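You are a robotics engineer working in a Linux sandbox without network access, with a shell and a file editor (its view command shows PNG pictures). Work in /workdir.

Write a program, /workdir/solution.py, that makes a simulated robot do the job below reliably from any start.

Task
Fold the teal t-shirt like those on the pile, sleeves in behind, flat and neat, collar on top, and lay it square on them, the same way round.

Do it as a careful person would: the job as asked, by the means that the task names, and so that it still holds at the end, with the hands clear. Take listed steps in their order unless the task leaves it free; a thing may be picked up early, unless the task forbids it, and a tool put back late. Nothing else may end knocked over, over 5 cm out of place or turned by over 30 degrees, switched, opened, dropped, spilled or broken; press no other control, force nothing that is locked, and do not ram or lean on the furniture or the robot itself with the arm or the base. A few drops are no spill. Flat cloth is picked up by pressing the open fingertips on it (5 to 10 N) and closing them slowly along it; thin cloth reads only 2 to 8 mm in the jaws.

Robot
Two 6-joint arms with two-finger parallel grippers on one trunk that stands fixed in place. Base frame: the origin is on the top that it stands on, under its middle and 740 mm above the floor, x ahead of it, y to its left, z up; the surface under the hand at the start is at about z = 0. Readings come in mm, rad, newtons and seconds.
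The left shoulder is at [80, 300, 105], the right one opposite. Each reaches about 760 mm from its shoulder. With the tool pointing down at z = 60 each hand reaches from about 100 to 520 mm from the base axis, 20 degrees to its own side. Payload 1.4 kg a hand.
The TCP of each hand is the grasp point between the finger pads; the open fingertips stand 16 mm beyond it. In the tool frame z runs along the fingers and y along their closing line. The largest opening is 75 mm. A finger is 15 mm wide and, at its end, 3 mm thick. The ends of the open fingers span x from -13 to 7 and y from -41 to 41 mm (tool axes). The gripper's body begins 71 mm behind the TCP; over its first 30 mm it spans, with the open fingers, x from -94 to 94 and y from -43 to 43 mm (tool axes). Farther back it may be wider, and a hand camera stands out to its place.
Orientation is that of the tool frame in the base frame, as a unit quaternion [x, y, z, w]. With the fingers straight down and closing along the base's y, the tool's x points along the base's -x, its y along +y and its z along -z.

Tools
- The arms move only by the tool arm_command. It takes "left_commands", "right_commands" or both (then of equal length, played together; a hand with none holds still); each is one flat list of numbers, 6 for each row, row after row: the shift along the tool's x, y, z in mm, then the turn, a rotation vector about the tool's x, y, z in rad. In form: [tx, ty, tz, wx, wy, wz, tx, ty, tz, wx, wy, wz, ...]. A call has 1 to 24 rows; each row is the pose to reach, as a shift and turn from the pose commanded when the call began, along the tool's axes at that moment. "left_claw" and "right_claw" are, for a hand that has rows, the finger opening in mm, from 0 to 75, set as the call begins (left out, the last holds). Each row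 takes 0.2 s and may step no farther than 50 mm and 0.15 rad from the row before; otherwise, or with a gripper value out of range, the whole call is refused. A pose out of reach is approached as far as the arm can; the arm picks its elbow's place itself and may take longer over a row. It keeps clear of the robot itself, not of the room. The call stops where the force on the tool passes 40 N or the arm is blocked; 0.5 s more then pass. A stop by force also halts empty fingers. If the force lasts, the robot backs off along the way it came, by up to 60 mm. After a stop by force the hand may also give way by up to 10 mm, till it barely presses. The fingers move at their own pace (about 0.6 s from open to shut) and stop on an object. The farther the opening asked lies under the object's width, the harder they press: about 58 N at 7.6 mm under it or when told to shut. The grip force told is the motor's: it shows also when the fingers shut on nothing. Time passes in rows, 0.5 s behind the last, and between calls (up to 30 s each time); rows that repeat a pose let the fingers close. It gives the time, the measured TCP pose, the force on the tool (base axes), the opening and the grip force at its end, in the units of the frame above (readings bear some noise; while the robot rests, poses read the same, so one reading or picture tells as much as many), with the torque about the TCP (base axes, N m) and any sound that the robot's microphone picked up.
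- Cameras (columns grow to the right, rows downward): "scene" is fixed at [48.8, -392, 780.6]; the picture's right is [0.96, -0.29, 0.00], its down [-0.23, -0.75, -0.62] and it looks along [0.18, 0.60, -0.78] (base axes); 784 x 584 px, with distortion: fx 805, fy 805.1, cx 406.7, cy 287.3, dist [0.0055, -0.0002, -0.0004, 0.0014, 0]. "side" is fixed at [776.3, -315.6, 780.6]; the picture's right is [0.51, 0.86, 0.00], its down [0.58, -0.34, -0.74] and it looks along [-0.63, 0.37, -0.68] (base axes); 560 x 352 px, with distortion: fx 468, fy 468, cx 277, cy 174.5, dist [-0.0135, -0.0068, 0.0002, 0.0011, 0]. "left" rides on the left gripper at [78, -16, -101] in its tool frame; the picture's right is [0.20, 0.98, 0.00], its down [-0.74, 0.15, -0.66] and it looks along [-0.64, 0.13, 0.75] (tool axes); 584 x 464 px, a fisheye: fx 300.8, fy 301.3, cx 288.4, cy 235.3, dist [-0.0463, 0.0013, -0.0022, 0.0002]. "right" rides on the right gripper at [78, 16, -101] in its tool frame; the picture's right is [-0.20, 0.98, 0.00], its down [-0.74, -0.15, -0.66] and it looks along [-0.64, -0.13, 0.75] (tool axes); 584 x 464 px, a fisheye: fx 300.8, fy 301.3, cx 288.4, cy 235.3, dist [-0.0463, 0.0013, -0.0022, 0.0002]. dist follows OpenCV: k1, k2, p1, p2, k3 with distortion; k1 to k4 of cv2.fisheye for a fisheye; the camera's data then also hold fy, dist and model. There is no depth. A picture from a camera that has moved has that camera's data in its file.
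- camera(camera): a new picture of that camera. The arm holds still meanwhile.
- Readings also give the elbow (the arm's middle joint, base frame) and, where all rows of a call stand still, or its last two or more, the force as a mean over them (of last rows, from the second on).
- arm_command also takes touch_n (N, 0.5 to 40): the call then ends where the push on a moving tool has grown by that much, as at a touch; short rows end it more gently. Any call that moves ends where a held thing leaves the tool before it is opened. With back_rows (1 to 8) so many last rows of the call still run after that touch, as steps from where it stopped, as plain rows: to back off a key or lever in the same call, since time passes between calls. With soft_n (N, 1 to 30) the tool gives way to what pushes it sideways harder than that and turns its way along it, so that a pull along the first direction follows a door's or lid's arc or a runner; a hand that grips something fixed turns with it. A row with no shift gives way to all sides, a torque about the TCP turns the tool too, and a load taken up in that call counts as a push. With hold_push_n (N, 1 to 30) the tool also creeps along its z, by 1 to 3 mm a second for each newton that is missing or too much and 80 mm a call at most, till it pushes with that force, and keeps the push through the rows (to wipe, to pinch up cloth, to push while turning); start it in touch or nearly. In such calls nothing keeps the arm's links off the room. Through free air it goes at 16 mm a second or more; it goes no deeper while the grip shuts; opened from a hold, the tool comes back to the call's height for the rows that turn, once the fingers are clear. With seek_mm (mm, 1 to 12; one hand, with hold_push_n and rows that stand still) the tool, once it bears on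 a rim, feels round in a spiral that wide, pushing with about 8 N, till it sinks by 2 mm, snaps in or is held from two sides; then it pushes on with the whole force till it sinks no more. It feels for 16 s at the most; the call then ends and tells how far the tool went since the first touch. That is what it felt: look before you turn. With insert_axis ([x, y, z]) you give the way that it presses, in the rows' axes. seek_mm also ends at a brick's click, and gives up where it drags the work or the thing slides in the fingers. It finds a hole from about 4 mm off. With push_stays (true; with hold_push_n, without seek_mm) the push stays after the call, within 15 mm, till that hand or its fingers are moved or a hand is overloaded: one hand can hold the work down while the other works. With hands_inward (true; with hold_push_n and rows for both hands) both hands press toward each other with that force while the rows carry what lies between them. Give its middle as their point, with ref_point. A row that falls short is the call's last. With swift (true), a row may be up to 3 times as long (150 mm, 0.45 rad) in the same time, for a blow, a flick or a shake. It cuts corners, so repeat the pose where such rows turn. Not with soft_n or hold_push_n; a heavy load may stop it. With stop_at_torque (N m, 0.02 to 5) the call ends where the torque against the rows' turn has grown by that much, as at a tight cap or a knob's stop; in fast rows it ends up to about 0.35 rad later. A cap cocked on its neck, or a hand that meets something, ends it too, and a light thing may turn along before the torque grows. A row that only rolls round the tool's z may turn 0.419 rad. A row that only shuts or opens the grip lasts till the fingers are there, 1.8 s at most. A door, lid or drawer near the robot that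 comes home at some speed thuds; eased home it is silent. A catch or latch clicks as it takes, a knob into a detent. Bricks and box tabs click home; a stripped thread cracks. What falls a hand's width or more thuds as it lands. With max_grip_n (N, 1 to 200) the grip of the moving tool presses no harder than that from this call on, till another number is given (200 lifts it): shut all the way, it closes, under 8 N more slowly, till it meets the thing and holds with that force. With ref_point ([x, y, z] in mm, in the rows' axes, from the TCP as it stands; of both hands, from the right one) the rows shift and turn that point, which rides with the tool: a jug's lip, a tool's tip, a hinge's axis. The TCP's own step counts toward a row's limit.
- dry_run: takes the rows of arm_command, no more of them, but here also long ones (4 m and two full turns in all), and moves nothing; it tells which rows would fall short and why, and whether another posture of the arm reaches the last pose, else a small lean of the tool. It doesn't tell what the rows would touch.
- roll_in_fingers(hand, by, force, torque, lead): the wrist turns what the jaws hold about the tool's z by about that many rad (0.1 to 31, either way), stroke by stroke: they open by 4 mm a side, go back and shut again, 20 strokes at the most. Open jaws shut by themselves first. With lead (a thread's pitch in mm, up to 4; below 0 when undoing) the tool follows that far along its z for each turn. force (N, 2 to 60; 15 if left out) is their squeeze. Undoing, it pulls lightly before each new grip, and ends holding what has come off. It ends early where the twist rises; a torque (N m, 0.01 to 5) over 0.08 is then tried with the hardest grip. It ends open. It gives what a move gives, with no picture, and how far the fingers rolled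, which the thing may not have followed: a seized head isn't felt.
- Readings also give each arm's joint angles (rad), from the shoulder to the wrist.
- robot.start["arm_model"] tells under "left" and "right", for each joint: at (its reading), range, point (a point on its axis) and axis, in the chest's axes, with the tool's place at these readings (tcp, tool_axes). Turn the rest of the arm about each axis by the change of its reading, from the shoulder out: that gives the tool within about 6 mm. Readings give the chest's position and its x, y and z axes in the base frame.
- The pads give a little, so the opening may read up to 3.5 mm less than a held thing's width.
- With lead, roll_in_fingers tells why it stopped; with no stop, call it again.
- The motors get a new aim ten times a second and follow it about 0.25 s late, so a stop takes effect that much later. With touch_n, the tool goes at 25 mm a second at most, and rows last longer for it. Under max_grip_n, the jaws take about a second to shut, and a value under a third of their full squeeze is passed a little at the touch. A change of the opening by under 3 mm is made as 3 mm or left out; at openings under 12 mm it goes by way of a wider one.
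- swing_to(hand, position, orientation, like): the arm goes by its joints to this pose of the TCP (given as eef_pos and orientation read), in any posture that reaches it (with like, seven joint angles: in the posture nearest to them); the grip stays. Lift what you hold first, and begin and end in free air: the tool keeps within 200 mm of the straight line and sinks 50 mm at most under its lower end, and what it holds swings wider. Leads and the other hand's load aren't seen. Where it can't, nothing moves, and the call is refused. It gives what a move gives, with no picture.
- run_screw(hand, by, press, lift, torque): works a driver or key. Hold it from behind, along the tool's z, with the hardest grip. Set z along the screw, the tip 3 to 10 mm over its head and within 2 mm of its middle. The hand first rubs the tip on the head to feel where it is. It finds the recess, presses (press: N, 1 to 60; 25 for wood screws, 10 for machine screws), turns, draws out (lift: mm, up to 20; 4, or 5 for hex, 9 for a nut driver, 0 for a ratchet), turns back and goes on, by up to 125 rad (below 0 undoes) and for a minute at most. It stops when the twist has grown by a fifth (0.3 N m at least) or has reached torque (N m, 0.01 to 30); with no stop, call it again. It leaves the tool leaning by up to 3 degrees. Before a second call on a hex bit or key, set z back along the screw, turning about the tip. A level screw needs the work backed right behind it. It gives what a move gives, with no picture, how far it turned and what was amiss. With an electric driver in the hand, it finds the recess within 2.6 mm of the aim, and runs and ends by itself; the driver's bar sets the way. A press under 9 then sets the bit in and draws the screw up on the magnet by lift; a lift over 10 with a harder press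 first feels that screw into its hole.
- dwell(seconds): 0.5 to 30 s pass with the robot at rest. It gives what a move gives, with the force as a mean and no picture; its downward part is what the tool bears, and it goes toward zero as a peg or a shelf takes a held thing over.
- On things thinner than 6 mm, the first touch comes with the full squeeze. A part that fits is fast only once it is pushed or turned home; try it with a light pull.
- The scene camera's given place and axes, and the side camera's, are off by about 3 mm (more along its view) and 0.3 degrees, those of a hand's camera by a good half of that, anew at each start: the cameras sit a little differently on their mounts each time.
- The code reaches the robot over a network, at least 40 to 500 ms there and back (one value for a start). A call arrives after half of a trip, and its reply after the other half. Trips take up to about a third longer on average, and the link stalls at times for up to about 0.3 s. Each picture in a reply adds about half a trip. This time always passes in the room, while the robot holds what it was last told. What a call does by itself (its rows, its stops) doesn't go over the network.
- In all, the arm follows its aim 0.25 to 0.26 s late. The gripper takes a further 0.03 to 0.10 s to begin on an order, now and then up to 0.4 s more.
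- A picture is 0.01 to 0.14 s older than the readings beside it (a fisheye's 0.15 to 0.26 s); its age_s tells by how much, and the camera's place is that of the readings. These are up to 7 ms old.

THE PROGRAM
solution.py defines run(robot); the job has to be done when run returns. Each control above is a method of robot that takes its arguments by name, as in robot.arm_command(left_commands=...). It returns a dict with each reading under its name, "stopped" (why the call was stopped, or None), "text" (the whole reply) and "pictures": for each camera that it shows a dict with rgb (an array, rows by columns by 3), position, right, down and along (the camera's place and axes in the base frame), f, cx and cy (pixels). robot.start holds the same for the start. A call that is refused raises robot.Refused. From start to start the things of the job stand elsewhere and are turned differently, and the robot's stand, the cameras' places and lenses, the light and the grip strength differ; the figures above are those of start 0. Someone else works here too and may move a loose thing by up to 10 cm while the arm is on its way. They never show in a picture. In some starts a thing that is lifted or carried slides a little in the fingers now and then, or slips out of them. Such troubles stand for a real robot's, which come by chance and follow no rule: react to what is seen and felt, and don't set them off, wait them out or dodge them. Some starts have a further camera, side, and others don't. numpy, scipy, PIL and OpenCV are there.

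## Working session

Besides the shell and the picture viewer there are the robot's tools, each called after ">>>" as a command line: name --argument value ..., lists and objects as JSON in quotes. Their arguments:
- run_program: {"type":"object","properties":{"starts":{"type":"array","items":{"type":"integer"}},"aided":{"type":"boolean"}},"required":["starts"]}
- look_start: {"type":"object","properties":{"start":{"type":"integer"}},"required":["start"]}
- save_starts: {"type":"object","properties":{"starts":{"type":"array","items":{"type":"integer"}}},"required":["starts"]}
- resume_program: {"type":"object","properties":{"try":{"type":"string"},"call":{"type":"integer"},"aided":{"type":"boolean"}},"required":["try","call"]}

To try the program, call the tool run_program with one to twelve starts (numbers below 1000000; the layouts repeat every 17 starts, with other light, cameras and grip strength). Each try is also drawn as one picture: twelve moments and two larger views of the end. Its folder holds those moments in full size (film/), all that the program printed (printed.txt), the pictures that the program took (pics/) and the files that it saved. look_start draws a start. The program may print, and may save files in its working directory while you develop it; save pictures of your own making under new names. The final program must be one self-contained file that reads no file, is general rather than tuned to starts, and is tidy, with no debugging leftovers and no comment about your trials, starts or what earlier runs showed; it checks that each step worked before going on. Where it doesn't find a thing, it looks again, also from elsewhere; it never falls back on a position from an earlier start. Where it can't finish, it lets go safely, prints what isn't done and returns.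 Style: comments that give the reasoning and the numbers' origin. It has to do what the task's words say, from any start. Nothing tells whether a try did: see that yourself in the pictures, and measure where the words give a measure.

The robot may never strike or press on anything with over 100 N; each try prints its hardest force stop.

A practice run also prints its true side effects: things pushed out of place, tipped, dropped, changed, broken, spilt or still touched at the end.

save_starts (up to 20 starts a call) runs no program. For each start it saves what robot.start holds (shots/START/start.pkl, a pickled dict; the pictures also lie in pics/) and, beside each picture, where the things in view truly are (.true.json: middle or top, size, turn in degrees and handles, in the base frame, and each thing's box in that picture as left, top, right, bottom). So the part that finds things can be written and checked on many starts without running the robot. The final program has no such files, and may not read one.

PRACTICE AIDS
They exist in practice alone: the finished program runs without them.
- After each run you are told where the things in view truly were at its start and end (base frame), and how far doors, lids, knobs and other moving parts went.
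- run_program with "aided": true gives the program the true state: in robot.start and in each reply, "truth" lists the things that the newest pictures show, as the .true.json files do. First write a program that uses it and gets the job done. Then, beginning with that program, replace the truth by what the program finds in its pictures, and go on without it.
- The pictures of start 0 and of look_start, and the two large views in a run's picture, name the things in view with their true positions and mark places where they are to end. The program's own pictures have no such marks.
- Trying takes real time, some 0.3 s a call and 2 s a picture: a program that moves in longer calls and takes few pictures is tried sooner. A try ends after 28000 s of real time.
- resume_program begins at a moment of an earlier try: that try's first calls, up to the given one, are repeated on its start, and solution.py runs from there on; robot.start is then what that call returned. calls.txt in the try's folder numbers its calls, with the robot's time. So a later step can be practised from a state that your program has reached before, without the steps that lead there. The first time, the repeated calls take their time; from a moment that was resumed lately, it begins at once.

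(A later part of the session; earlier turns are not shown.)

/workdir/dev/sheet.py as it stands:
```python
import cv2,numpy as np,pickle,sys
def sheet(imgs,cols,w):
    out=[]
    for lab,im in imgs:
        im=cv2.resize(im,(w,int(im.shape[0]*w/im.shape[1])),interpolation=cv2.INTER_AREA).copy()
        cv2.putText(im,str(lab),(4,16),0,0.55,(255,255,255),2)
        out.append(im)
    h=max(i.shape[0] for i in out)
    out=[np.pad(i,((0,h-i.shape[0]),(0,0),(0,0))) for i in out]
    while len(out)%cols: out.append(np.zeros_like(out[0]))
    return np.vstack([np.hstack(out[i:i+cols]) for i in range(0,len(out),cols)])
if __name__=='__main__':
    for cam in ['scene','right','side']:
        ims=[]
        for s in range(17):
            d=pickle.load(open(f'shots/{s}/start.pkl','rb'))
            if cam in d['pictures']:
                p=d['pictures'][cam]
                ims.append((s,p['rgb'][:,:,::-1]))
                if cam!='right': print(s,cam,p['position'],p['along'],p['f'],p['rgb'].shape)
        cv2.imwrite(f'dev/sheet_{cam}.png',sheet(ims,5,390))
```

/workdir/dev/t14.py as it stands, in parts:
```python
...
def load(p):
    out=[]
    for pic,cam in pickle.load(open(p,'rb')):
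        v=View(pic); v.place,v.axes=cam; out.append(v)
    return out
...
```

```bash
cd /workdir/dev; cat e17.py; cat off.py; cat mock.py; cat ms.py
```

```text
LAY={0:((152,-191),50,(498,-328),55),1:((112,108),-7,(381,-321),-17),2:((130,75),1,(316,-400),28),3:((122,62),-6.5,(309,-384),7),4:((178,28),15,(348,-330),24),5:((160,151),-11.5,(295,-350),-8),6:((107,-126),18,(261,-517),-26),7:((226,-108),57,(423,-302),74),8:((165,82),2,(352,-386),22),9:((156,14),18,(365,-392),-10),10:((108,-17),11.5,(287,-400),-28),11:((160,0),17,(299,-408),14),12:((151,-200),56,(421,-280),66),13:((161,-45),40,(475,-335),77),14:((174,164),-20,(318,-377),-8),15:((159,132),-19,(271,-352),25),16:((156,22),-12,(338,-437),5)}
def tr(bot,f,tag=''):
    t=truth(bot).get('teal t-shirt')
    if not t: return
    y=truth(bot).get('folded yellow t-shirt'); note('   own',tag,y['centre'][:2] if y and tag in('tow','end') else '',f.local(np.array(t['own_corners'])).round().astype(int).tolist(),'z',[int(c[2]) for c in t['own_corners']],'neck',f.local(np.array(t['neck'])).round().astype(int),'top',t['top_z'],'open',t['lies_open'])
    return t
def keep(name,views): pickle.dump([(v.picture,v.camera()) for v in views],open(name+'.pkl','wb'))
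def approach(bot,plans,opening):
    for n,plan in zip(range(6),plans):
        bot.travel({w.arm.name:hover(w.poses[0]) for w in plan},claws={w.arm.name:opening for w in plan})
        d=bot.robot.dry_run(**bot.commands({w.arm.name:[w.arm.for_motors(p) for p in w.poses[::len(w.poses)//24+1]] for w in plan}))
        note(' plan',[(w.arm.name,round(w.cost),w.poses[0][0].round().tolist(),round(np.degrees(bearing(-w.poses[0][1][:,0]))),round(np.degrees(np.arccos(min(1,-w.poses[0][1][2,2]))))) for w in plan],d['text'][:200])
        if 'fall short' not in d['text']: return plan
    raise GiveUp('no plan')
def pinch(bot,plan,n=7):
    P={w.arm.name:w.poses[0] for w in plan}
    rows=bot.rows({h:[raised(P[h],18),raised(P[h],7)] for h in P},20)
    for h in P:
        goal=bot.arms[h].pressing(P[h],n); rows[h]+=[between(rows[h][-1],goal,t) for t in (.35,.7,1)]
    bot.play(rows); bot.hold(P,1,claws={h:0 for h in P})
    note('   shut',[(h,(bot.arms[h].pose[0]-P[h][0]).round().tolist(),bot.arms[h].gap,bot.arms[h].force[2]) for h in P])
def survey(bot,f,u,spread=110):
    A=bot.arms; c=f.at(u,0); views=[]
    for h in HANDS:
        o=[k for k in HANDS if k!=h][0]
        bot.travel({h:vantage(A[h],np.array([f.at(u+a,b,10) for a in (-125,0,125) for b in (-spread,0,spread)])),o:A[o].park},claws={k:0 for k in HANDS}); views.append(bot.look(h))
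    return views
def rim_points(views,z): return np.vstack([v.ground(v.teal_rim(),z) for v in views])
def align(points,frame,keep):
    for tol in (20,15,10,7,5,5):
        p=frame.local(points); p=p[keep(*p.T)]; miss,n,d=SHIRT.offsets(p); w=1/(1+(d/tol)**2)**2
        J=np.c_[n,(p[:,0]-330)*n[:,1]-p[:,1]*n[:,0]]
        s=np.linalg.solve(J.T@(J*w[:,None])+np.diag([1,1,1e4]),J.T@(w*miss)); frame=frame.moved(*s,about=330)
    return frame,float(np.mean(d<8))
def edge(points,f,axis,at,span,window=45):
    p=f.local(points); x,y=p[:,1-axis],p[:,axis]; ok=(x>span[0])&(x<span[1])&(abs(y-at)<window)
    if ok.sum()<15: return at,0.
    x,y=x[ok]-np.mean(span),y[ok]; c=np.array([np.median(y),0]); J=np.c_[np.ones(len(x)),x]
    for tol in (15,8,5,5):
        w=1/(1+((y-J@c)/tol)**2)**2; c=np.linalg.solve(J.T@(J*w[:,None])+np.diag([0,1e3]),J.T@(w*y))
    return c[0],np.arctan(c[1])*(1 if axis else -1)
def packet(points,f,near):
    for it in range(2):
        n,a=edge(points,f,0,near,(-70,70)); r,b=edge(points,f,1,-95,(near+25,near+195)); l,c=edge(points,f,1,95,(near+25,near+195)); far,_=edge(points,f,0,435,(-80,80))
        g=f.moved(0,(l+r)/2,(a+1.5*b+1.5*c)/4,about=near+114); near=n
        if it==0: f=g
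    note('   packet',f,'near %.0f far %.0f right %.0f left %.0f'%(n,far,r,l),np.degrees([a,b,c]))
    return Frame(g.at(n+114,0),g.yaw),(l-r)/2
def final(bot,pile):
    a=bot.arms['right']; views=[]
    for side in (-1,1):
        bot.travel({'right':vantage(a,np.array([pile.at(x,y,52) for x,y in ((-125,-105),(125,105),(0,0),(125*side,-105*side),(125*side,0),(0,-105*side))]),150),'left':bot.arms['left'].park},claws={'right':0}); views.append(bot.look('right'))
    keep('end',views); tr(bot,pile,'end'); cv2.imwrite('end.png',topdown(views,pile,(-200,200),(-200,200),60))
    e,h=packet(rim_points(views,55),pile.moved(-329),215); note('RESULT',pile.local(e.origin),np.degrees(e.yaw-pile.yaw),2*h,bot.reply['clock'])
def look_at(bot,f,u,spread,tag,keepf,z=9):
    views=survey(bot,f,u,spread); P=rim_points(views,z); keep(tag,views)
    f,share=align(P,f,keepf); note('  seen',f,share); tr(bot,f)
    cv2.imwrite(tag+'.png',topdown(views,f,(u-280,u+280),(-280,280),10)); return f,P

def clearance(points,pile):
    p=abs(pile.local(points))-[115,95]; return length(np.maximum(p,0)).min()
def side_tracks(f,s,g,vh=84,vs=82,H=150):
    prof=[(0,3,0,0),(0,28,0,0),(-H-15,H,0,0),(-H+20,H-25,0,0),(-28,32,0,.1),(-15,22,0,.95),(-5,8,0,1)]
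    return fold_tracks([f.at(50,s*vh),f.at(385,s*vs)],s*f.v,prof,shift=g.at(217,s*83)-f.at(217,s*83),turn=g.yaw-f.yaw,scale=.65)
def cost(plan): return sum(w.cost for w in plan) if plan else np.inf
def plan_sides(A,f,pile):
    best=(np.inf,)
    for s in (-1,1):
        for d,t in ((0,0),(40,0),(80,0),(120,0),(160,0),(40,10),(80,10),(120,10)):
            g=f.moved(0,s*d,rad(t),about=217); c=.15*d+t+5*(s>0)
            if clearance(np.array([g.at(u,s*90) for u in range(0,440,40)]),pile)<50 or c>best[0]: continue
            c+=cost(next(pairs(A,*side_tracks(g,-s,g),gap=35),None))
            if c<best[0]: c+=cost(next(pairs(A,*side_tracks(f,s,g),gap=35),None))
            if c<best[0]: best=c,s,g,d,t
    note('sides',best); return best[1:3]
def perform(bot,plans,opening,tag,f=None,free=28,n=7):
    note(tag); plan=approach(bot,plans,opening); pinch(bot,plan,n); i=1
    if f is not None:
        z=np.array([p[0][2] for p in plan[0].poses]); i=int(np.nonzero(z>z.max()-1)[0][-1])+1
        bot.move({w.arm.name:w.poses[1:i] for w in plan},step=32); [bot.look(c) for c in bot.fixed]; tr(bot,f,'hang')
    bot.move({w.arm.name:w.poses[i:-2] for w in plan},step=32)
    note('   down',[(w.arm.name,(w.arm.pose[0]-w.poses[-3][0]).round().tolist(),w.arm.gap) for w in plan],bot.reply['clock'])
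    H=[w.arm.name for w in plan]; bot.hold(H,1,claws={h:free for h in H}); bot.move({w.arm.name:w.poses[-2:] for w in plan},step=30)

def edge_carries(arm,g,goal,floor=0): return carries(arm,g.moved(20),goal,42,z=floor+10,peel=90,slope=12,skews=(0,-6,6,-12,12))
def plan_stage(A,f,pile):
    C=[]
    for x in (215,255,295):
        for y in (-120,-80,-40):
            for yaw in (12,24,36,50):
                g=Frame((x,y),rad(yaw))
                if clearance(np.array([g.at(u,-95) for u in range(0,240,40)]),pile)<45: continue
                w=next(edge_carries(A['right'],g,pile.moved(-114)),None)
                if w: C.append((w.cost+.1*abs(np.degrees(wrap(g.yaw-f.yaw))),len(C),g))
    best=(np.inf,)
    for c,_,g in sorted(C)[:8]:
        w=next(carries(A['right'],f.moved(203),g,0),None)
        if w and c+w.cost<best[0]: best=c+w.cost,g
    note('stage',best); return best[1]
def pile_views(bot,pile,z):
    a=bot.arms['right']; views=[]
    for side in (-1,1):
        bot.travel({'right':vantage(a,np.array([pile.at(x,y,z) for x,y in ((-125,-105),(125,105),(0,0),(125*side,-105*side),(125*side,0),(0,-105*side))]),150),'left':bot.arms['left'].park},claws={'right':0}); views.append(bot.look('right'))
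    return views
def one(ws):
    for w in ws: note(w.info); yield [w]
def hang_tracks(a,b,offsets,z,floor,depth,L=225,end=24,low=18):
    """a: frame at the grip line; b: frame at the near edge's goal"""
    turn=wrap(b.yaw-a.yaw); Z=floor+L+12
    up=[(0,z),(0,z+25),(0,L+12)] if depth is None else [(0,z),(0,z+25),(30,130),(90,L-5),(90,Z)]
    C=[np.r_[a.at(u,0,h),0] for u,h in up]+[np.r_[b.at(u,0,floor+h),turn] for u,h in ((L+8,L+12),(L+4,L-15),(end+18,low+12),(end,low))]
    W=dense(C,30); W=np.vstack([W,W[-1]+[0,0,20,0],W[-1]+[0,0,55,0]])
    return [W[:,:3]+v*heading(a.yaw+W[:,3]+np.pi/2) for v in offsets],W[:,3:]*UP

def strip_outline(a,b): return Outline([(0,a),(424,b),(436,64),(448,54),(439,44),(434,24),(433,0)])
def fit_strip(P,f,a=85,b=85):
    for tol in (30,30,20,15,10,7,5,5):
        O=strip_outline(a,b); p=f.local(P); miss,n,d=O.offsets(p); w=1/(1+(d/tol)**2)**2; side=abs(n[:,1])*(abs(p[:,1])>65); t=p[:,0]/424
        J=np.c_[n,(p[:,0]-220)*n[:,1]-p[:,1]*n[:,0],side*(1-t),side*t]
        s=np.linalg.solve(J.T@(J*w[:,None])+np.diag([1,1,1e4,20*(tol>15)*50+5,20*(tol>15)*50+5]),J.T@(w*miss)); f=f.moved(*s[:3],about=220); a+=s[3]; b+=s[4]
    return f,a,b,np.mean(d<8)
def half_pairs(A,f,g,off):
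    T,turns=hang_tracks(f.moved(203),g,[off,-off],5,0,None,L=222,end=15,low=14); return pairs(A,T,f.yaw+np.pi/2,turns,gap=18)
def plan_half(A,f,pile,off):
    C=[]
    for x in (215,255,295):
        for y in (-120,-80,-40,0):
            for yaw in (0,12,24,36,50):
                g=Frame((x,y),rad(yaw))
                if clearance(np.array([g.at(u,-95) for u in range(0,240,40)]),pile)<45: continue
                w=next(edge_carries(A['right'],g,pile.moved(-114)),None)
                if w: C.append((w.cost+.25*abs(np.degrees(wrap(g.yaw-f.yaw)))+.03*length(g.at(220,0)-f.at(218,0)),len(C),g))
    best=(np.inf,)
    for c,_,g in sorted(C)[:20]:
        c+=cost(next(half_pairs(A,f,g,off),None))
        if c<best[0]: best=c,g
    note('stage',best); return best[1]
def hang_note(bot,f,tag):
    bot.reply=dict(bot.reply,truth=bot.robot.camera(camera='right').get('truth',[])); [bot.look(c) for c in bot.fixed]
    a=bot.arms['right']; tr(bot,Frame(a.pose[0],f.yaw),tag); note('     tip z',a.pose[0][2],'lag',np.degrees(rotvec(a.reading[1]@a.aim[1].T)@np.array([f.u,f.v,UP]).T))
def carry(bot,plans,opening,tag):
    note(tag); (w,)=approach(bot,plans,opening); pinch(bot,[w],8); m=w.marks
    bot.move({'right':w.poses[1:m[3]]},step=32,rest=4); hang_note(bot,w.frames[0],'hang0')
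    bot.move({'right':w.poses[m[3]:m[4]]},step=22,rest=4); hang_note(bot,w.frames[1],'hang1')
    bot.move({'right':w.poses[m[4]:-2]},step=32)
    note('   down',(w.arm.pose[0]-w.poses[-3][0]).round().tolist(),w.arm.gap,bot.reply['clock'])
    bot.hold(['right'],1,claws={'right':28}); bot.move({'right':w.poses[-2:]},step=30)
def run(robot):
    n=variant(); k=n//17%2; L=LAY[n%17]; pile=Frame(L[2],rad(L[3]))
    import sys; sys.stdout=open('log.txt','w'); note('variant',k)
    bot=Robot(robot); A=bot.arms
    views=[View(robot.start['pictures'][c],A.get(c)) for c in robot.start['pictures']]
    for a in [(15,330,125,35),(55,170,130,-35),(30,400,100,10,20)]:
        bot.travel({h:look_pose(A[h],*a) for h in HANDS},claws={h:0 for h in HANDS}); views+=[bot.look(h) for h in HANDS]
    f,sc=SHIRT.find(views,'teal',CLOTH_Z); f,sh=calibrate(views,A,f); note(f,bot.reply['clock'])
    pickle.dump({h:A[h].error for h in HANDS},open('err.pkl','wb')); keep('first',views)
    try:
        s,g=plan_sides(A,f,pile); v=[(72,89),(88,86)][k]; off=54
        perform(bot,pairs(A,*side_tracks(f,s,g,*v),gap=33),40,'side')
        f,P=look_at(bot,g,220,100,'a0',lambda u,v:s*v<50,6); note('  edge',edge(P,f,1,s*88,(40,400)))
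        perform(bot,pairs(A,*side_tracks(f,-s,f,*v),gap=30),40,'side')
        views=survey(bot,f,220,100); keep('a1',views); pickle.dump(truth(bot),open('a1_truth.pkl','wb'))
        f,a,b,share=fit_strip(rim_points(views,13),f,v[0]-4,v[1]-4); note('  strip',f,a,b,share*100); tr(bot,f)
        cv2.imwrite('a1.png',topdown(views,f,(-60,500),(-280,280),10))
        pickle.dump((f.origin,f.yaw,(a+b)/2),open('f.pkl','wb'))
        if k==0:
            bot.travel({'left':A['left'].park})
            carry(bot,one(carries(A['right'],f.moved(203),pile.moved(-114),42)),70,'single')
        else:
            g=plan_half(A,f,pile,off); perform(bot,half_pairs(A,f,g,off),60,'half',g)
            f=g.moved(-205); views=survey(bot,f,320); keep('half',views); tr(bot,f,'half'); cv2.imwrite('half.png',topdown(views,f,(120,520),(-200,200),15))
            g,half=packet(rim_points(views,22),f,205); pickle.dump((g.origin,g.yaw,half),open('g.pkl','wb'))
            bot.travel({'left':A['left'].park}); carry(bot,one(edge_carries(A['right'],g.moved(-114),pile.moved(-114))),60,'carry')
        final(bot,pile)
    except GiveUp as e: note('gave up',e)
# offline helper: loads the library and a saved start
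import pickle,glob,sys,numpy as np,time
G={}
def lib():
    src=''.join(open(f).read() for f in sorted(glob.glob('/workdir/dev/p[1-8]_*.py')))
    exec(compile(src,'lib','exec'),G); return G
class Fake:
    def __init__(s,n): s.start=pickle.load(open(f'/workdir/shots/{n}/start.pkl','rb'))
LAY={0:((152,-191),50,(498,-328),55),1:((112,108),-7,(381,-321),-17),2:((130,75),1,(316,-400),28),3:((122,62),-6.5,(309,-384),7),4:((178,28),15,(348,-330),24),5:((160,151),-11.5,(295,-350),-8),6:((107,-126),18,(261,-517),-26),7:((226,-108),57,(423,-302),74),8:((165,82),2,(352,-386),22),9:((156,14),18,(365,-392),-10),10:((108,-17),11.5,(287,-400),-28),11:((160,0),17,(299,-408),14),12:((151,-200),56,(421,-280),66),13:((161,-45),40,(475,-335),77),14:((174,164),-20,(318,-377),-8),15:((159,132),-19,(271,-352),25),16:((156,22),-12,(338,-437),5)}
# kinematic stand-in for the robot: plays a solution without physics, to catch errors and reach problems
import sys,os,pickle,numpy as np,json
from scipy.spatial.transform import Rotation as Ro
class Mock:
    class Refused(Exception): pass
    def __init__(s,n,G):
        s.start=pickle.load(open(f'/workdir/shots/{n%17}/start.pkl','rb')); s.G=G; s.clock=0; s.n=0
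        s.arms={h:G['Arm'](h,s.start) for h in ('left','right')}; s.st={k:v for k,v in s.start.items() if k not in('pictures','arm_model')}
    def arm_command(s,**k):
        text=''; n=0
        for h,a in s.arms.items():
            rows=k.get(h+'_commands')
            if not rows: continue
            rows=np.reshape(rows,(-1,6)); assert 1<=len(rows)<=24; n=len(rows)
            d=np.diff(np.vstack([np.zeros(6),rows]),axis=0)
            assert np.linalg.norm(d[:,:3],axis=1).max()<=50,('step',h,np.linalg.norm(d[:,:3],axis=1).max())
            Rs=[np.eye(3)]+[Ro.from_rotvec(r[3:]).as_matrix() for r in rows]
            assert max(np.linalg.norm(Ro.from_matrix(x.T@y).as_rotvec()) for x,y in zip(Rs,Rs[1:]))<=.15,('turn',h)
            p=np.array(s.st[h+'_eef_pos']); R=Ro.from_quat(s.st[h+'_orientation']).as_matrix(); q=a.q
            for r,Q in zip(rows,Rs[1:]):
                P=p+R@r[:3]; Q=R@Q; q=a.solve((P+16*Q[:,2],Q)); miss=np.linalg.norm(a.forward(np.clip(q,a.limits[:,0],a.limits[:,1]))[0]-P-16*Q[:,2])
                if miss>3: print('MOCK: out of reach',h,P.round(),round(float(miss)),np.degrees(q).round(),[f.name+str(f.lineno) for f in __import__('traceback').extract_stack()[1:-1]],file=sys.stderr); break
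            s.st[h+'_eef_pos']=list(P); s.st[h+'_orientation']=list(Ro.from_matrix(Q).as_quat()); full=np.zeros(7); full[a.used]=q; s.st[h+'_joint angles']=list(full)
            if h+'_claw' in k: s.st[h+'_finger_gap']=k[h+'_claw'] or 4.0
            a.read(s.st)
        s.clock+=n*.2+.7; s.n+=1
        return dict(s.st,stopped=None,text=text,clock=s.clock)
    def camera(s,camera): s.clock+=.1; return dict(pictures={camera:s.start['pictures'][camera]})
    def dry_run(s,**k): return dict(text='',stopped=None)
def patch(G,n):
    from off import LAY
    L=LAY[n%17]; f=G['Frame'](L[0],np.radians(L[1]))
    G['calibrate']=lambda *a:(f,[]); G['SHIRT'].find=lambda *a:(f,1); G['truth']=lambda b:{}
    G['align']=lambda p,f,k:(f,1.); G['fit_strip']=lambda p,f,a,b:(f,a,b,1.); G['edge']=lambda p,f,axis,at,*a,**k:(at,0.)
if __name__=='__main__':
    src=open('/workdir/solution.py').read()
    for n in map(int,sys.argv[1:]):
        os.makedirs(f'/tmp/m_start{n}',exist_ok=True); os.chdir(f'/tmp/m_start{n}')
        G={}; exec(compile(src,'solution.py','exec'),G); m=Mock(n,G); patch(G,n); G['run'](m); sys.stdout.flush(); sys.stdout=sys.__stdout__
        print(n,'clock',round(m.clock),'calls',m.n,[l for l in open('log.txt') if 'gave' in l] if os.path.exists('log.txt') else '')
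# contact sheet of one file from every start of a run: ms.py RUN cols width file [file...]
import sys,cv2,glob,os,numpy as np
sys.path.insert(0,'/workdir/dev')
from sheet import sheet
run=sys.argv[1]; cols=int(sys.argv[2]); w=int(sys.argv[3])
ds=sorted(glob.glob(f'/workdir/runs/{run}_start*'),key=lambda d:int(d.split('start')[-1].split('_')[0]))
only=os.environ.get('S'); 
if only: ds=[d for d in ds if d.split('start')[-1] in only.split(',')]
items=[]
for d in ds:
    for p in sys.argv[4:]:
        idx=-1
        if '@' in p: p,idx=p.split('@'); idx=int(idx)
        fs=sorted(glob.glob(f'{d}/{p}'))
        try: im=cv2.imread(fs[idx]); nm=os.path.basename(fs[idx])[:-4]
        except IndexError: im=None
        if im is None: continue
        c=os.environ.get('C')
        if c: x0,y0,x1,y1=map(int,c.split(',')); im=im[y0:y1,x0:x1]
        items.append((d.split('start')[-1]+' '+nm,im))
cv2.imwrite('/workdir/dev/v.png',sheet(items,cols,w))
```

```bash
cd /workdir; ls runs | grep 020; ls runs/020_start*/ | head -40; cd dev; S=$(ls -d ../runs/020_start* | sed 's/.*start//' | awk '{if (int($1/17)%2==0) printf "%s,",$1}') python3 ms.py 020 4 400 a1.png end.png
```

```text
020_start340
020_start341
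020_start344
020_start345
020_start347
020_start349
020_start357
020_start358
020_start361
020_start362
020_start364
020_start366
runs/020_start340/:
a0.pkl
a0.png
a1.pkl
a1.png
a1_truth.pkl
calls.txt
end.pkl
end.png
err.pkl
f.pkl
film
film.png
first.pkl
log.txt
pics
printed.txt
solution.py

runs/020_start341/:
a0.pkl
a0.png
a1.pkl
a1.png
a1_truth.pkl
calls.txt
end.pkl
end.png
err.pkl
f.pkl
film
film.png
first.pkl
log.txt
pics
printed.txt
solution.py

runs/020_start344/:
a0.pkl
```

View /workdir/dev/v.png

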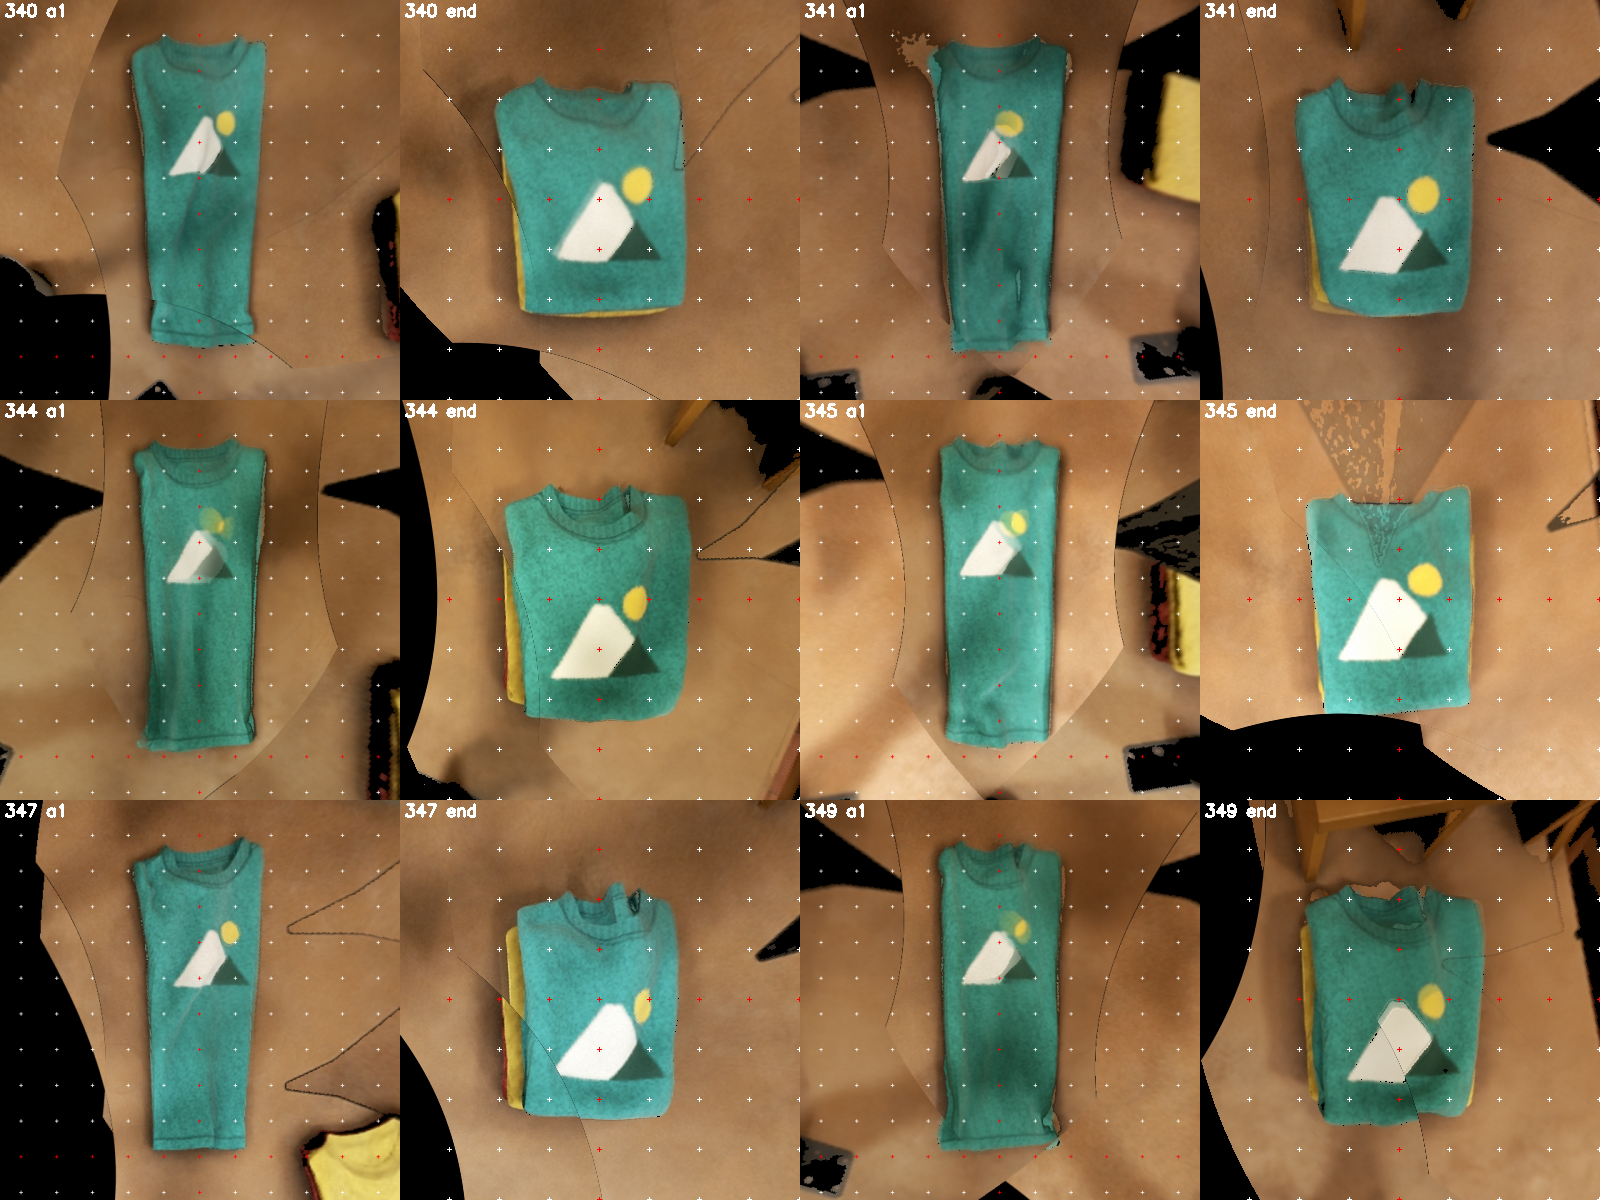

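View /workdir/start0/pics/000_scene.png

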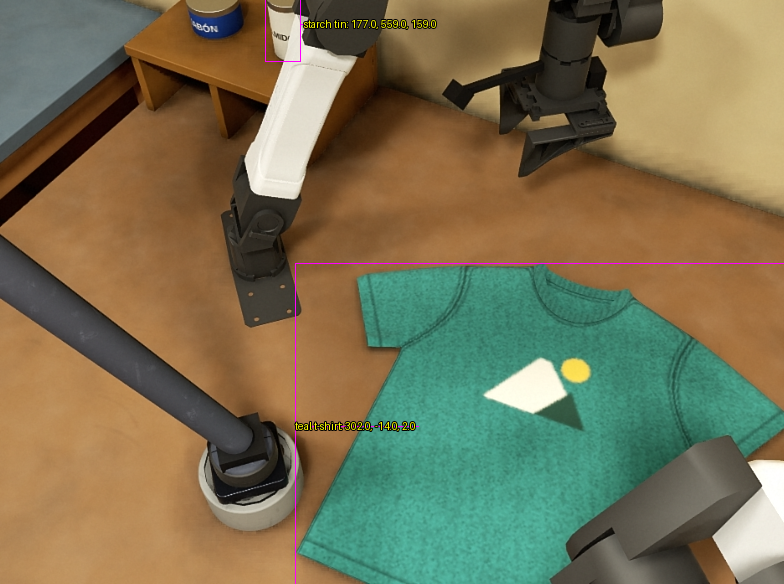

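```bash
cd /workdir; cat runs/020_start340/log.txt; cat runs/020_start340/printed.txt | head -40; python3 -c "
import pickle,pprint
t=pickle.load(open('runs/020_start340/a1_truth.pkl','rb')); pprint.pprint(t,width=200)"; cat runs/020_start340/calls.txt | head -70
```

```text
variant 0
(152, -188, 49.8 deg) 7.0
sides (np.float64(21.260349649897254), -1, (152, -188, 49.8 deg), 0, 0)
side
 plan [('right', 6, [240.0, -196.0, 3.0], 47, 10), ('left', 11, [469.0, 49.0, 3.0], -133, 10)] every row is in reach
   shut [('right', [-2.0, -1.0, 1.0], 3.0, np.float64(6.1)), ('left', [-1.0, -4.0, -4.0], 3.6, np.float64(7.0))]
   down [('right', [-1.0, 1.0, 2.0], 3.0), ('left', [-1.0, -1.0, 2.0], 3.6)] 25.3
  seen (174, -199, 51.3 deg) 0.9
   own   [[0, 167], [8, -1], [364, -16], [348, 246]] z [2, 2, 1, 2] neck [423  -4] top 25.0 open 0.7
  edge (np.float64(-72.26161395568018), np.float64(-0.05940177592416567))
side
 plan [('right', 1, [149.0, -115.0, 3.0], 54, 0), ('left', 9, [345.0, 157.0, 3.0], 54, 0)] every row is in reach
   shut [('right', [-1.0, -1.0, 1.0], 4.2, np.float64(8.0)), ('left', [-1.0, 2.0, -5.0], 3.9, np.float64(4.9))]
   down [('right', [2.0, 1.0, 2.0], 4.2), ('left', [0.0, -2.0, -3.0], 3.9)] 52.0
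  strip (155, -206, 51.6 deg) 63.1 89.5 91.8
   own   [[31, -1], [25, -2], [381, -25], [394, -45]] z [9, 2, 1, 6] neck [443 -12] top 27.0 open 0.5
single
{'flip': -90, 'pitch': 18, 'skew': 0, 'lean': 0, 'rt': [(-20, 0), (-30, 0), (-50, 0), (-40, 0), (-40, 0)]}
 plan [('right', 20, [279.0, -45.0, 4.0], -38, 18)] every row is in reach
   shut [('right', [-0.0, 2.0, 2.0], 7.2, np.float64(9.6))]
   own hang0  [[-25, 9], [-12, 3], [-4, 4], [5, -39]] z [127, 108, 104, 107] neck [39 -9] top 299.0 open 0.1
     tip z 278.5 lag [-0.1  1.2  0. ]
   own hang1  [[-12, 18], [-1, 11], [9, 10], [13, -28]] z [132, 110, 107, 111] neck [59 -7] top 297.0 open 0.1
     tip z 280.1 lag [ 0.4  0.7 -0.6]
   down [-0.0, 4.0, 2.0] 6.9 87.7
   own end [498.0, -328.0] [[34, 9], [51, -2], [60, 9], [73, -40]] z [50, 48, 43, 48] neck [122  -3] top 78.0 open 0.3
   packet (342, -618, 61.2 deg) near 219 far 442 right -86 left 85 [-1.5 -4.6  6.8]
RESULT [ 3.8 -2.9] 6.7 170.2 95.7
{'folded red t-shirt': {'centre': [507.0, -318.0, 10.0], 'foot_top_z': [-2.0, 22.0], 'name': 'folded red t-shirt', 'size': [189.0, 229.0, 21.0], 'tilt': 0, 'yaw': -37.0},
 'folded yellow t-shirt': {'centre': [498.0, -328.0, 31.0], 'foot_top_z': [21.0, 42.0], 'name': 'folded yellow t-shirt', 'size': [189.0, 229.0, 21.0], 'tilt': 0, 'yaw': -35.0},
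 'soap tin': {'centre': [85.0, 651.0, 139.0], 'foot_top_z': [116.0, 161.0], 'name': 'soap tin', 'size': [74.0, 74.0, 45.0], 'tilt': 0, 'yaw': -45.0},
 'starch tin': {'centre': [177.0, 559.0, 159.0], 'foot_top_z': [116.0, 201.0], 'name': 'starch tin', 'size': [58.0, 58.0, 85.0], 'tilt': 0, 'yaw': -45.0},
 'teal t-shirt': {'centre': [312.0, -11.0, 8.0],
                  'corners': [[353.0, 181.0, 11.0], [118.0, -144.0, 11.0], [231.0, -233.0, 10.0], [498.0, 77.0, 4.0]],
                  'lies_open': 0.46,
                  'name': 'teal t-shirt',
                  'neck': [439.0, 134.0, 2.0],
                  'own_corners': [[175.0, -182.0, 9.0], [172.0, -188.0, 2.0], [411.0, 77.0, 1.0], [435.0, 75.0, 6.0]],
                  'top_z': 27.0}}
1 2.3 s arm_command
2 2.4 s camera
3 2.7 s camera
4 4.7 s arm_command
5 4.8 s camera
6 5.0 s camera
7 7.0 s arm_command
8 7.1 s camera
9 7.3 s camera
10 12.6 s arm_command
11 12.9 s dry_run
12 14.9 s arm_command
13 20.5 s arm_command
14 25.3 s arm_command
15 26.4 s arm_command
16 27.6 s arm_command
17 30.9 s arm_command
18 31.1 s camera
19 35.7 s arm_command
20 35.9 s camera
21 39.7 s arm_command
22 39.9 s dry_run
23 41.8 s arm_command
24 47.4 s arm_command
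25 52.0 s arm_command
26 53.0 s arm_command
27 54.3 s arm_command
28 57.4 s arm_command
29 57.5 s camera
30 60.3 s arm_command
31 60.4 s camera
32 61.8 s arm_command
33 65.1 s arm_command
34 65.2 s dry_run
35 67.2 s arm_command
36 72.9 s arm_command
37 76.5 s arm_command
38 76.7 s camera
39 76.9 s camera
40 77.1 s camera
41 82.6 s arm_command
42 84.0 s arm_command
43 84.2 s camera
44 84.4 s camera
45 84.6 s camera
46 87.7 s arm_command
47 88.8 s arm_command
48 90.0 s arm_command
49 93.4 s arm_command
50 93.5 s camera
51 95.7 s arm_command
52 95.8 s camera
```

View /workdir/runs/020_start340/film.png

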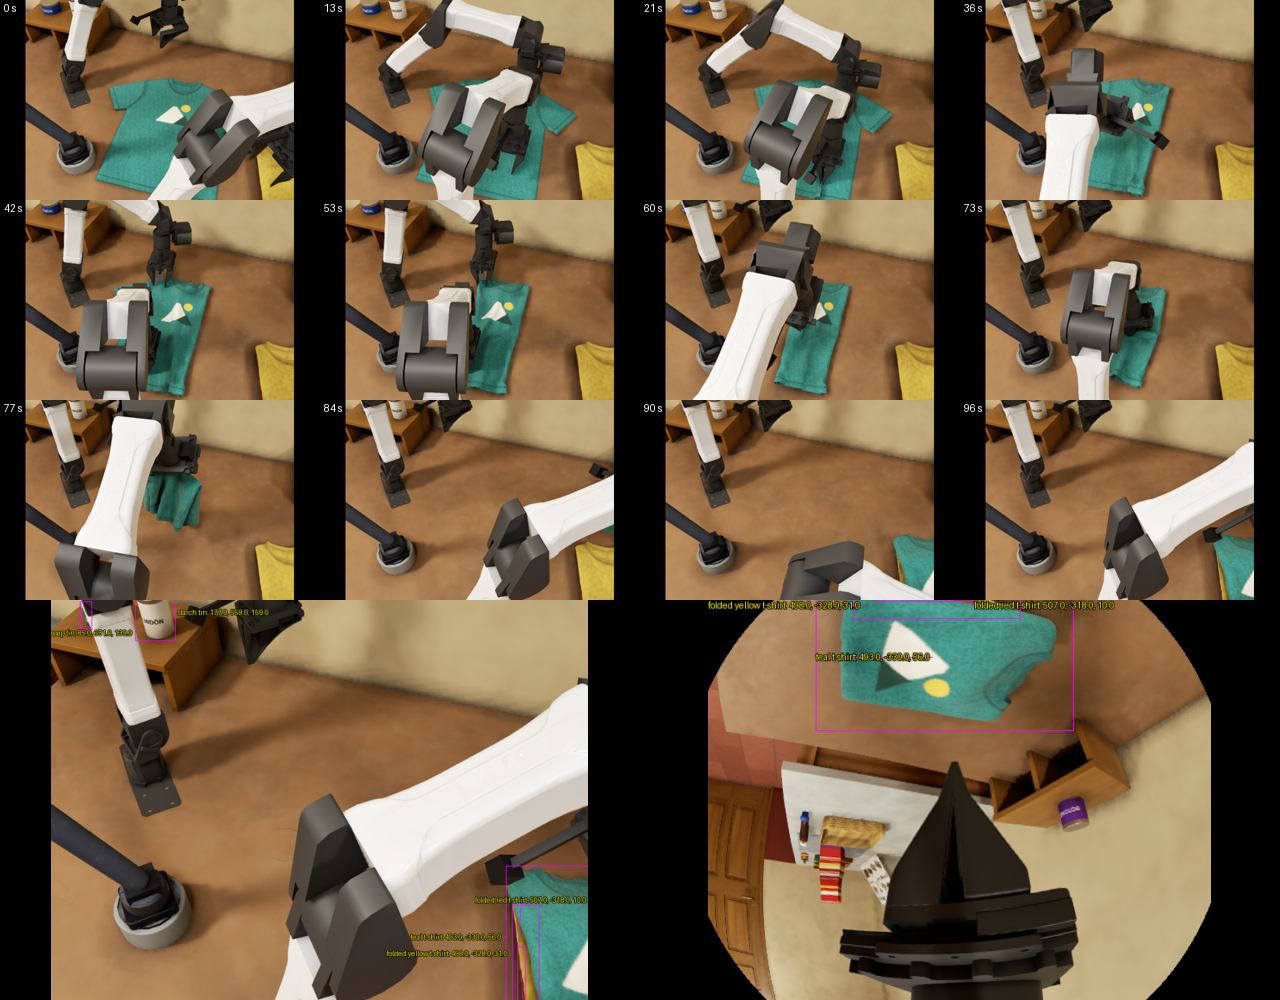

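```bash
cd /workdir; for d in runs/020_start* runs/019_start*; do n=${d##*start}; echo "== $n L$((n%17)) $(grep variant $d/log.txt) $(grep sides $d/log.txt | sed 's/np.float64//;s/([0-9.]*)//')"; grep -A1 -E "seen|strip" $d/log.txt | grep -v '^--' | cut -c1-130; grep -A3 -E "^single" $d/log.txt | grep -E "flip|shut" | cut -c1-110; done
```

```text
== 340 L0 variant 0 sides (, -1, (152, -188, 49.8 deg), 0, 0)
  seen (174, -199, 51.3 deg) 0.9
   own   [[0, 167], [8, -1], [364, -16], [348, 246]] z [2, 2, 1, 2] neck [423  -4] top 25.0 open 0.7
  strip (155, -206, 51.6 deg) 63.1 89.5 91.8
   own   [[31, -1], [25, -2], [381, -25], [394, -45]] z [9, 2, 1, 6] neck [443 -12] top 27.0 open 0.5
{'flip': -90, 'pitch': 18, 'skew': 0, 'lean': 0, 'rt': [(-20, 0), (-30, 0), (-50, 0), (-40, 0), (-40, 0)]}
   shut [('right', [-0.0, 2.0, 2.0], 7.2, np.float64(9.6))]
== 341 L1 variant 0 sides (, -1, (96, -10, -7.5 deg), 120, 0)
  seen (97, -20, -6.8 deg) 1.0
   own   [[-2, 161], [16, 27], [381, -14], [344, 251]] z [4, 4, 1, 3] neck [430   5] top 23.0 open 0.7
  strip (92, -8, -7.3 deg) 63.6 91.8 89.4
   own   [[17, -8], [29, 11], [389, -16], [370, -5]] z [6, 1, 1, 16] neck [436   3] top 32.0 open 0.4
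{'flip': 90, 'pitch': 18, 'skew': 0, 'lean': 0, 'rt': [(-10, 0), (-40, 0), (-30, 0), (-30, 0), (-40, 0)]}
   shut [('right', [-5.0, -0.0, -0.0], 7.2, np.float64(10.9))]
== 344 L4 variant 0 sides (, -1, (203, -46, 25.3 deg), 40, 10)
  seen (209, -53, 24.8 deg) 1.0
   own   [[-1, 166], [13, 19], [380, -25], [347, 252]] z [2, 2, 1, 3] neck [431   8] top 22.0 open 0.8
  strip (201, -46, 24.7 deg) 67.9 87.3 85.3
   own   [[17, 8], [24, 4], [389, -34], [380, -23]] z [5, 1, 1, 9] neck [436   5] top 29.0 open 0.4
{'flip': -90, 'pitch': 0, 'skew': 0, 'lean': 0, 'rt': [(-20, 0), (-40, 0), (-40, 0), (-30, 0), (-30, 0)]}
   shut [('right', [-3.0, -3.0, -1.0], 7.0, np.float64(9.6))]
== 345 L5 variant 0 sides (, -1, (129, -6, -11.5 deg), 160, 0)
  seen (125, -31, -9.7 deg) 0.9
   own   [[1, 169], [13, 27], [379, -4], [347, 259]] z [3, 1, 1, 3] neck [432   9] top 20.0 open 0.7
  strip (116, -19, -9.1 deg) 70.0 81.1 79.3
   own   [[26, -9], [26, 13], [389, -12], [384, 4]] z [8, 1, 1, 9] neck [441  -1] top 35.0 open 0.4
{'flip': 90, 'pitch': 9, 'skew': 0, 'lean': 0, 'rt': [(-20, 0), (-50, 0), (-40, 0), (-30, 0), (-20, 0)]}
   shut [('right', [-1.0, -1.0, 1.0], 8.6, np.float64(8.8))]
== 347 L7 variant 0 sides (, -1, (227, -112, 57.9 deg), 0, 0)
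  seen (258, -116, 60.0 deg) 0.6
   own   [[-4, 163], [14, 6], [356, 10], [345, 243]] z [2, 1, 1, 2] neck [418  -3] top 22.0 open 0.7
  strip (245, -121, 58.7 deg) 62.2 85.5 82.7
   own   [[21, 0], [26, 0], [364, 17], [387, -10]] z [15, 2, 1, 5] neck [432 -11] top 34.0 open 0.4
{'flip': -90, 'pitch': 9, 'skew': 0, 'lean': 0, 'rt': [(-20, 0), (-40, 0), (-50, 0), (-40, 0), (-40, 0)]}
   shut [('right', [-1.0, 2.0, 5.0], 7.8, np.float64(9.6))]
== 349 L9 variant 0 sides (, -1, (158, 15, 17.8 deg), 0, 0)
  seen (163, -0, 16.8 deg) 1.0
   own   [[-2, 163], [17, -1], [376, -29], [343, 252]] z [2, 1, 1, 2] neck [429  12] top 25.0 open 0.7
  strip (156, 3, 17.4 deg) 73.2 83.5 84.4
   own   [[13, 8], [24, -9], [382, -38], [377, 11]] z [2, 1, 1, 11] neck [434  -1] top 29.0 open 0.4
{'flip': -90, 'pitch': 0, 'skew': 8, 'lean': 0, 'rt': [(-20, 0), (-40, 0), (-40, 0), (-30, 0), (-40, 0)]}
   shut [('right', [2.0, -1.0, 0.0], 7.2, np.float64(8.9))]
== 357 L0 variant 1 sides (, -1, (149, -188, 49.8 deg), 0, 0)
  seen (173, -203, 51.5 deg) 0.9
   own   [[0, 160], [4, -34], [347, -2], [348, 246]] z [2, 2, 1, 3] neck [425  -6] top 24.0 open 0.8
  strip (156, -210, 51.4 deg) 85.0 83.9 90.8
   own   [[28, 52], [26, -44], [363, -8], [379, -33]] z [2, 2, 1, 5] neck [445 -17] top 26.0 open 0.5
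== 358 L1 variant 1 sides (, -1, (100, -8, -7.5 deg), 120, 0)
  seen (100, -18, -6.0 deg) 0.9
   own   [[-5, 151], [5, -11], [373, -20], [338, 246]] z [13, 2, 1, 3] neck [426   4] top 20.0 open 0.8
  strip (95, -7, -6.4 deg) 83.7 88.1 91.5
   own   [[2, 29], [20, -19], [378, -22], [358, -32]] z [2, 1, 1, 10] neck [432   4] top 29.0 open 0.5
== 361 L4 variant 1 sides (, -1, (200, -44, 25.4 deg), 40, 10)
  seen (209, -45, 24.7 deg) 0.9
   own   [[0, 158], [0, -39], [364, -77], [345, 245]] z [2, 1, 1, 3] neck [430  -3] top 22.0 open 0.8
  strip (213, -29, 23.9 deg) 92.6 80.9 82.6
   own   [[-3, 30], [-1, -46], [355, -84], [363, 6]] z [2, 2, 1, 7] neck [419   1] top 29.0 open 0.5
== 362 L5 variant 1 sides (, -1, (129, -8, -11.4 deg), 160, 0)
  seen (127, -26, -10.0 deg) 1.0
   own   [[0, 170], [6, -42], [347, 5], [349, 254]] z [2, 2, 1, 2] neck [427   5] top 24.0 open 0.8
  strip (136, -20, -8.3 deg) 87.2 84.1 83.8
   own   [[5, 60], [4, -46], [340, -1], [349, 0]] z [2, 2, 1, 14] neck [422  -4] top 32.0 open 0.5
== 364 L7 variant 1 sides (, -1, (228, -112, 57.7 deg), 0, 0)
  seen (248, -120, 57.4 deg) 0.9
   own   [[1, 165], [13, -35], [354, 10], [348, 254]] z [2, 2, 1, 2] neck [429   3] top 24.0 open 0.8
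  strip (243, -108, 57.1 deg) 88.8 76.7 85.3
   own   [[1, 34], [9, -43], [346, 6], [358, -22]] z [2, 2, 1, 5] neck [427   2] top 33.0 open 0.5
== 366 L9 variant 1 sides (, -1, (162, 16, 17.7 deg), 0, 0)
  seen (173, -3, 17.8 deg) 0.9
   own   [[-8, 162], [2, -43], [343, -1], [339, 253]] z [2, 2, 1, 1] neck [421   2] top 24.0 open 0.8
  strip (177, 8, 18.6 deg) 85.4 82.1 81.4
   own   [[3, 45], [0, -46], [332, -8], [348, -24]] z [2, 1, 1, 5] neck [417  -2] top 28.0 open 0.5
== 255 L0 variant 0 sides (, -1, (149, -189, 49.7 deg), 0, 0)
  seen (169, -197, 50.8 deg) 0.9
   own   [[-1, 163], [12, -3], [371, 3], [344, 246]] z [2, 2, 1, 2] neck [426   2] top 28.0 open 0.7
  strip (155, -204, 49.3 deg) 66.6 90.3 92.3
   own   [[27, -6], [26, -13], [384, 7], [387, -37]] z [8, 1, 1, 5] neck [436   0] top 32.0 open 0.4
{'flip': np.int64(-90), 'pitch': 26, 'skew': np.int64(0), 'lean': 0, 'rt': [(-20, 0), (-40, 0), (-30, 0), (-40
   shut [('right', [-3.0, -1.0, -1.0], 6.3, np.float64(9.0))]
== 256 L1 variant 0 sides (, -1, (97, -10, -7.6 deg), 120, 0)
  seen (97, -20, -6.5 deg) 0.9
   own   [[0, 164], [17, 26], [379, 4], [347, 250]] z [3, 3, 1, 3] neck [430   4] top 20.0 open 0.7
  strip (96, -2, -8.9 deg) 66.4 90.4 86.3
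   own   [[13, -2], [23, 3], [384, 6], [365, -16]] z [4, 1, 1, 7] neck [429   3] top 31.0 open 0.5
{'flip': np.int64(90), 'pitch': 9, 'skew': np.int64(0), 'lean': 0, 'rt': [(-20, 5), (-30, 0), (-30, 0), (-40, 
   shut [('right', [-3.0, -3.0, -2.0], 4.4, np.float64(8.0))]
== 259 L4 variant 0 sides (, -1, (201, -45, 25.5 deg), 40, 10)
  seen (212, -52, 26.0 deg) 0.9
   own   [[-3, 160], [8, 6], [366, -69], [342, 250]] z [9, 2, 1, 3] neck [429  -2] top 20.0 open 0.8
  strip (215, -51, 26.3 deg) 67.6 91.5 93.7
   own   [[25, 5], [20, 8], [371, -74], [380, -12]] z [14, 1, 1, 12] neck [431   1] top 33.0 open 0.5
{'flip': np.int64(-90), 'pitch': 0, 'skew': np.int64(0), 'lean': 0, 'rt': [(-30, 0), (-30, 0), (-30, 0), (-30,
   shut [('right', [-3.0, -1.0, -4.0], 6.6, np.float64(7.5))]
== 262 L7 variant 0 sides (, -1, (227, -111, 57.9 deg), 0, 0)
  seen (244, -122, 58.2 deg) 0.8
   own   [[3, 160], [23, 13], [374, 29], [347, 251]] z [2, 2, 1, 2] neck [427   4] top 24.0 open 0.7
  strip (238, -118, 58.8 deg) 65.5 81.7 88.1
   own   [[19, 0], [22, 3], [373, 23], [382, -19]] z [8, 1, 1, 5] neck [431  -1] top 30.0 open 0.4
{'flip': np.int64(-90), 'pitch': 18, 'skew': np.int64(0), 'lean': 0, 'rt': [(-30, 0), (-40, 0), (-30, 0), (-40
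   shut [('right', [-1.0, 2.0, 4.0], 7.8, np.float64(8.8))]
== 272 L0 variant 1 sides (, -1, (149, -190, 49.7 deg), 0, 0)
  seen (178, -205, 52.4 deg) 0.9
   own   [[0, 161], [3, -10], [357, 10], [349, 247]] z [2, 2, 1, 2] neck [425  -7] top 29.0 open 0.7
  strip (173, -201, 51.6 deg) 82.0 83.6 75.3
   own   [[3, 22], [10, -17], [355, 21], [364, -36]] z [2, 2, 1, 5] neck [427   1] top 31.0 open 0.5
== 273 L1 variant 1 sides (, -1, (97, -10, -7.5 deg), 120, 0)
  seen (95, -30, -5.2 deg) 1.0
   own   [[1, 163], [9, 0], [361, 61], [349, 249]] z [2, 5, 3, 3] neck [430   0] top 23.0 open 0.8
  strip (95, -8, -7.1 deg) 80.9 85.3 73.7
   own   [[2, 24], [17, -17], [359, 63], [359, -32]] z [2, 1, 1, 5] neck [434   3] top 29.0 open 0.5
== 276 L4 variant 1 sides (, -1, (202, -46, 25.4 deg), 40, 10)
  seen (215, -53, 24.8 deg) 1.0
   own   [[-2, 167], [-2, -32], [353, -29], [345, 253]] z [2, 2, 1, 3] neck [423   3] top 23.0 open 0.8
  strip (217, -47, 25.0 deg) 90.5 80.7 76.7
   own   [[0, 43], [0, -37], [348, -33], [361, 10]] z [2, 2, 1, 13] neck [421   7] top 29.0 open 0.5
== 279 L7 variant 1 sides (, -1, (226, -108, 57.6 deg), 0, 0)
  seen (245, -115, 58.0 deg) 1.0
   own   [[-3, 159], [7, -40], [358, 17], [343, 248]] z [2, 2, 1, 2] neck [427   1] top 27.0 open 0.8
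  strip (237, -113, 57.7 deg) 84.3 86.6 90.9
   own   [[2, 23], [12, -38], [360, 15], [363, -29]] z [2, 2, 1, 5] neck [431  -2] top 26.0 open 0.5
== 289 L0 variant 2 sides (, -1, (152, -188, 49.8 deg), 0, 0)
  seen (179, -203, 52.9 deg) 0.7
   own   [[0, 164], [-8, -17], [342, -2], [349, 245]] z [2, 2, 1, 2] neck [420   1] top 26.0 open 0.8
  strip (175, -200, 52.7 deg) 79.3 84.9 77.5
   own   [[4, 30], [4, -17], [342, -2], [363, -29]] z [2, 2, 1, 5] neck [426  -5] top 29.0 open 0.5
== 290 L1 variant 2 sides (, -1, (96, -11, -7.5 deg), 120, 0)
  seen (96, -24, -6.8 deg) 0.9
   own   [[1, 168], [4, -26], [361, 42], [347, 254]] z [2, 1, 1, 3] neck [433   5] top 19.0 open 0.8
  strip (93, -15, -6.6 deg) 88.9 83.0 89.6
   own   [[5, 35], [11, -33], [361, 43], [363, -36]] z [2, 2, 1, 5] neck [435  -3] top 26.0 open 0.5
== 293 L4 variant 2 sides (, -1, (198, -45, 25.1 deg), 40, 10)
  seen (210, -49, 24.3 deg) 0.9
   own   [[-3, 161], [3, -29], [351, -1], [345, 251]] z [6, 1, 1, 3] neck [428   8] top 24.0 open 0.8
  strip (204, -48, 24.6 deg) 89.5 80.8 88.1
   own   [[10, 51], [9, -35], [352, -3], [367, -15]] z [2, 2, 1, 5] neck [430   0] top 28.0 open 0.5
== 296 L7 variant 2 sides (, -1, (227, -110, 57.9 deg), 0, 0)
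  seen (253, -120, 60.0 deg) 0.9
   own   [[1, 161], [13, -29], [348, -14], [349, 245]] z [2, 1, 1, 2] neck [428   2] top 31.0 open 0.7
  strip (242, -112, 58.9 deg) 83.1 82.3 90.3
   own   [[4, 23], [16, -40], [346, -16], [365, -31]] z [2, 1, 1, 5] neck [428  -1] top 28.0 open 0.5
```

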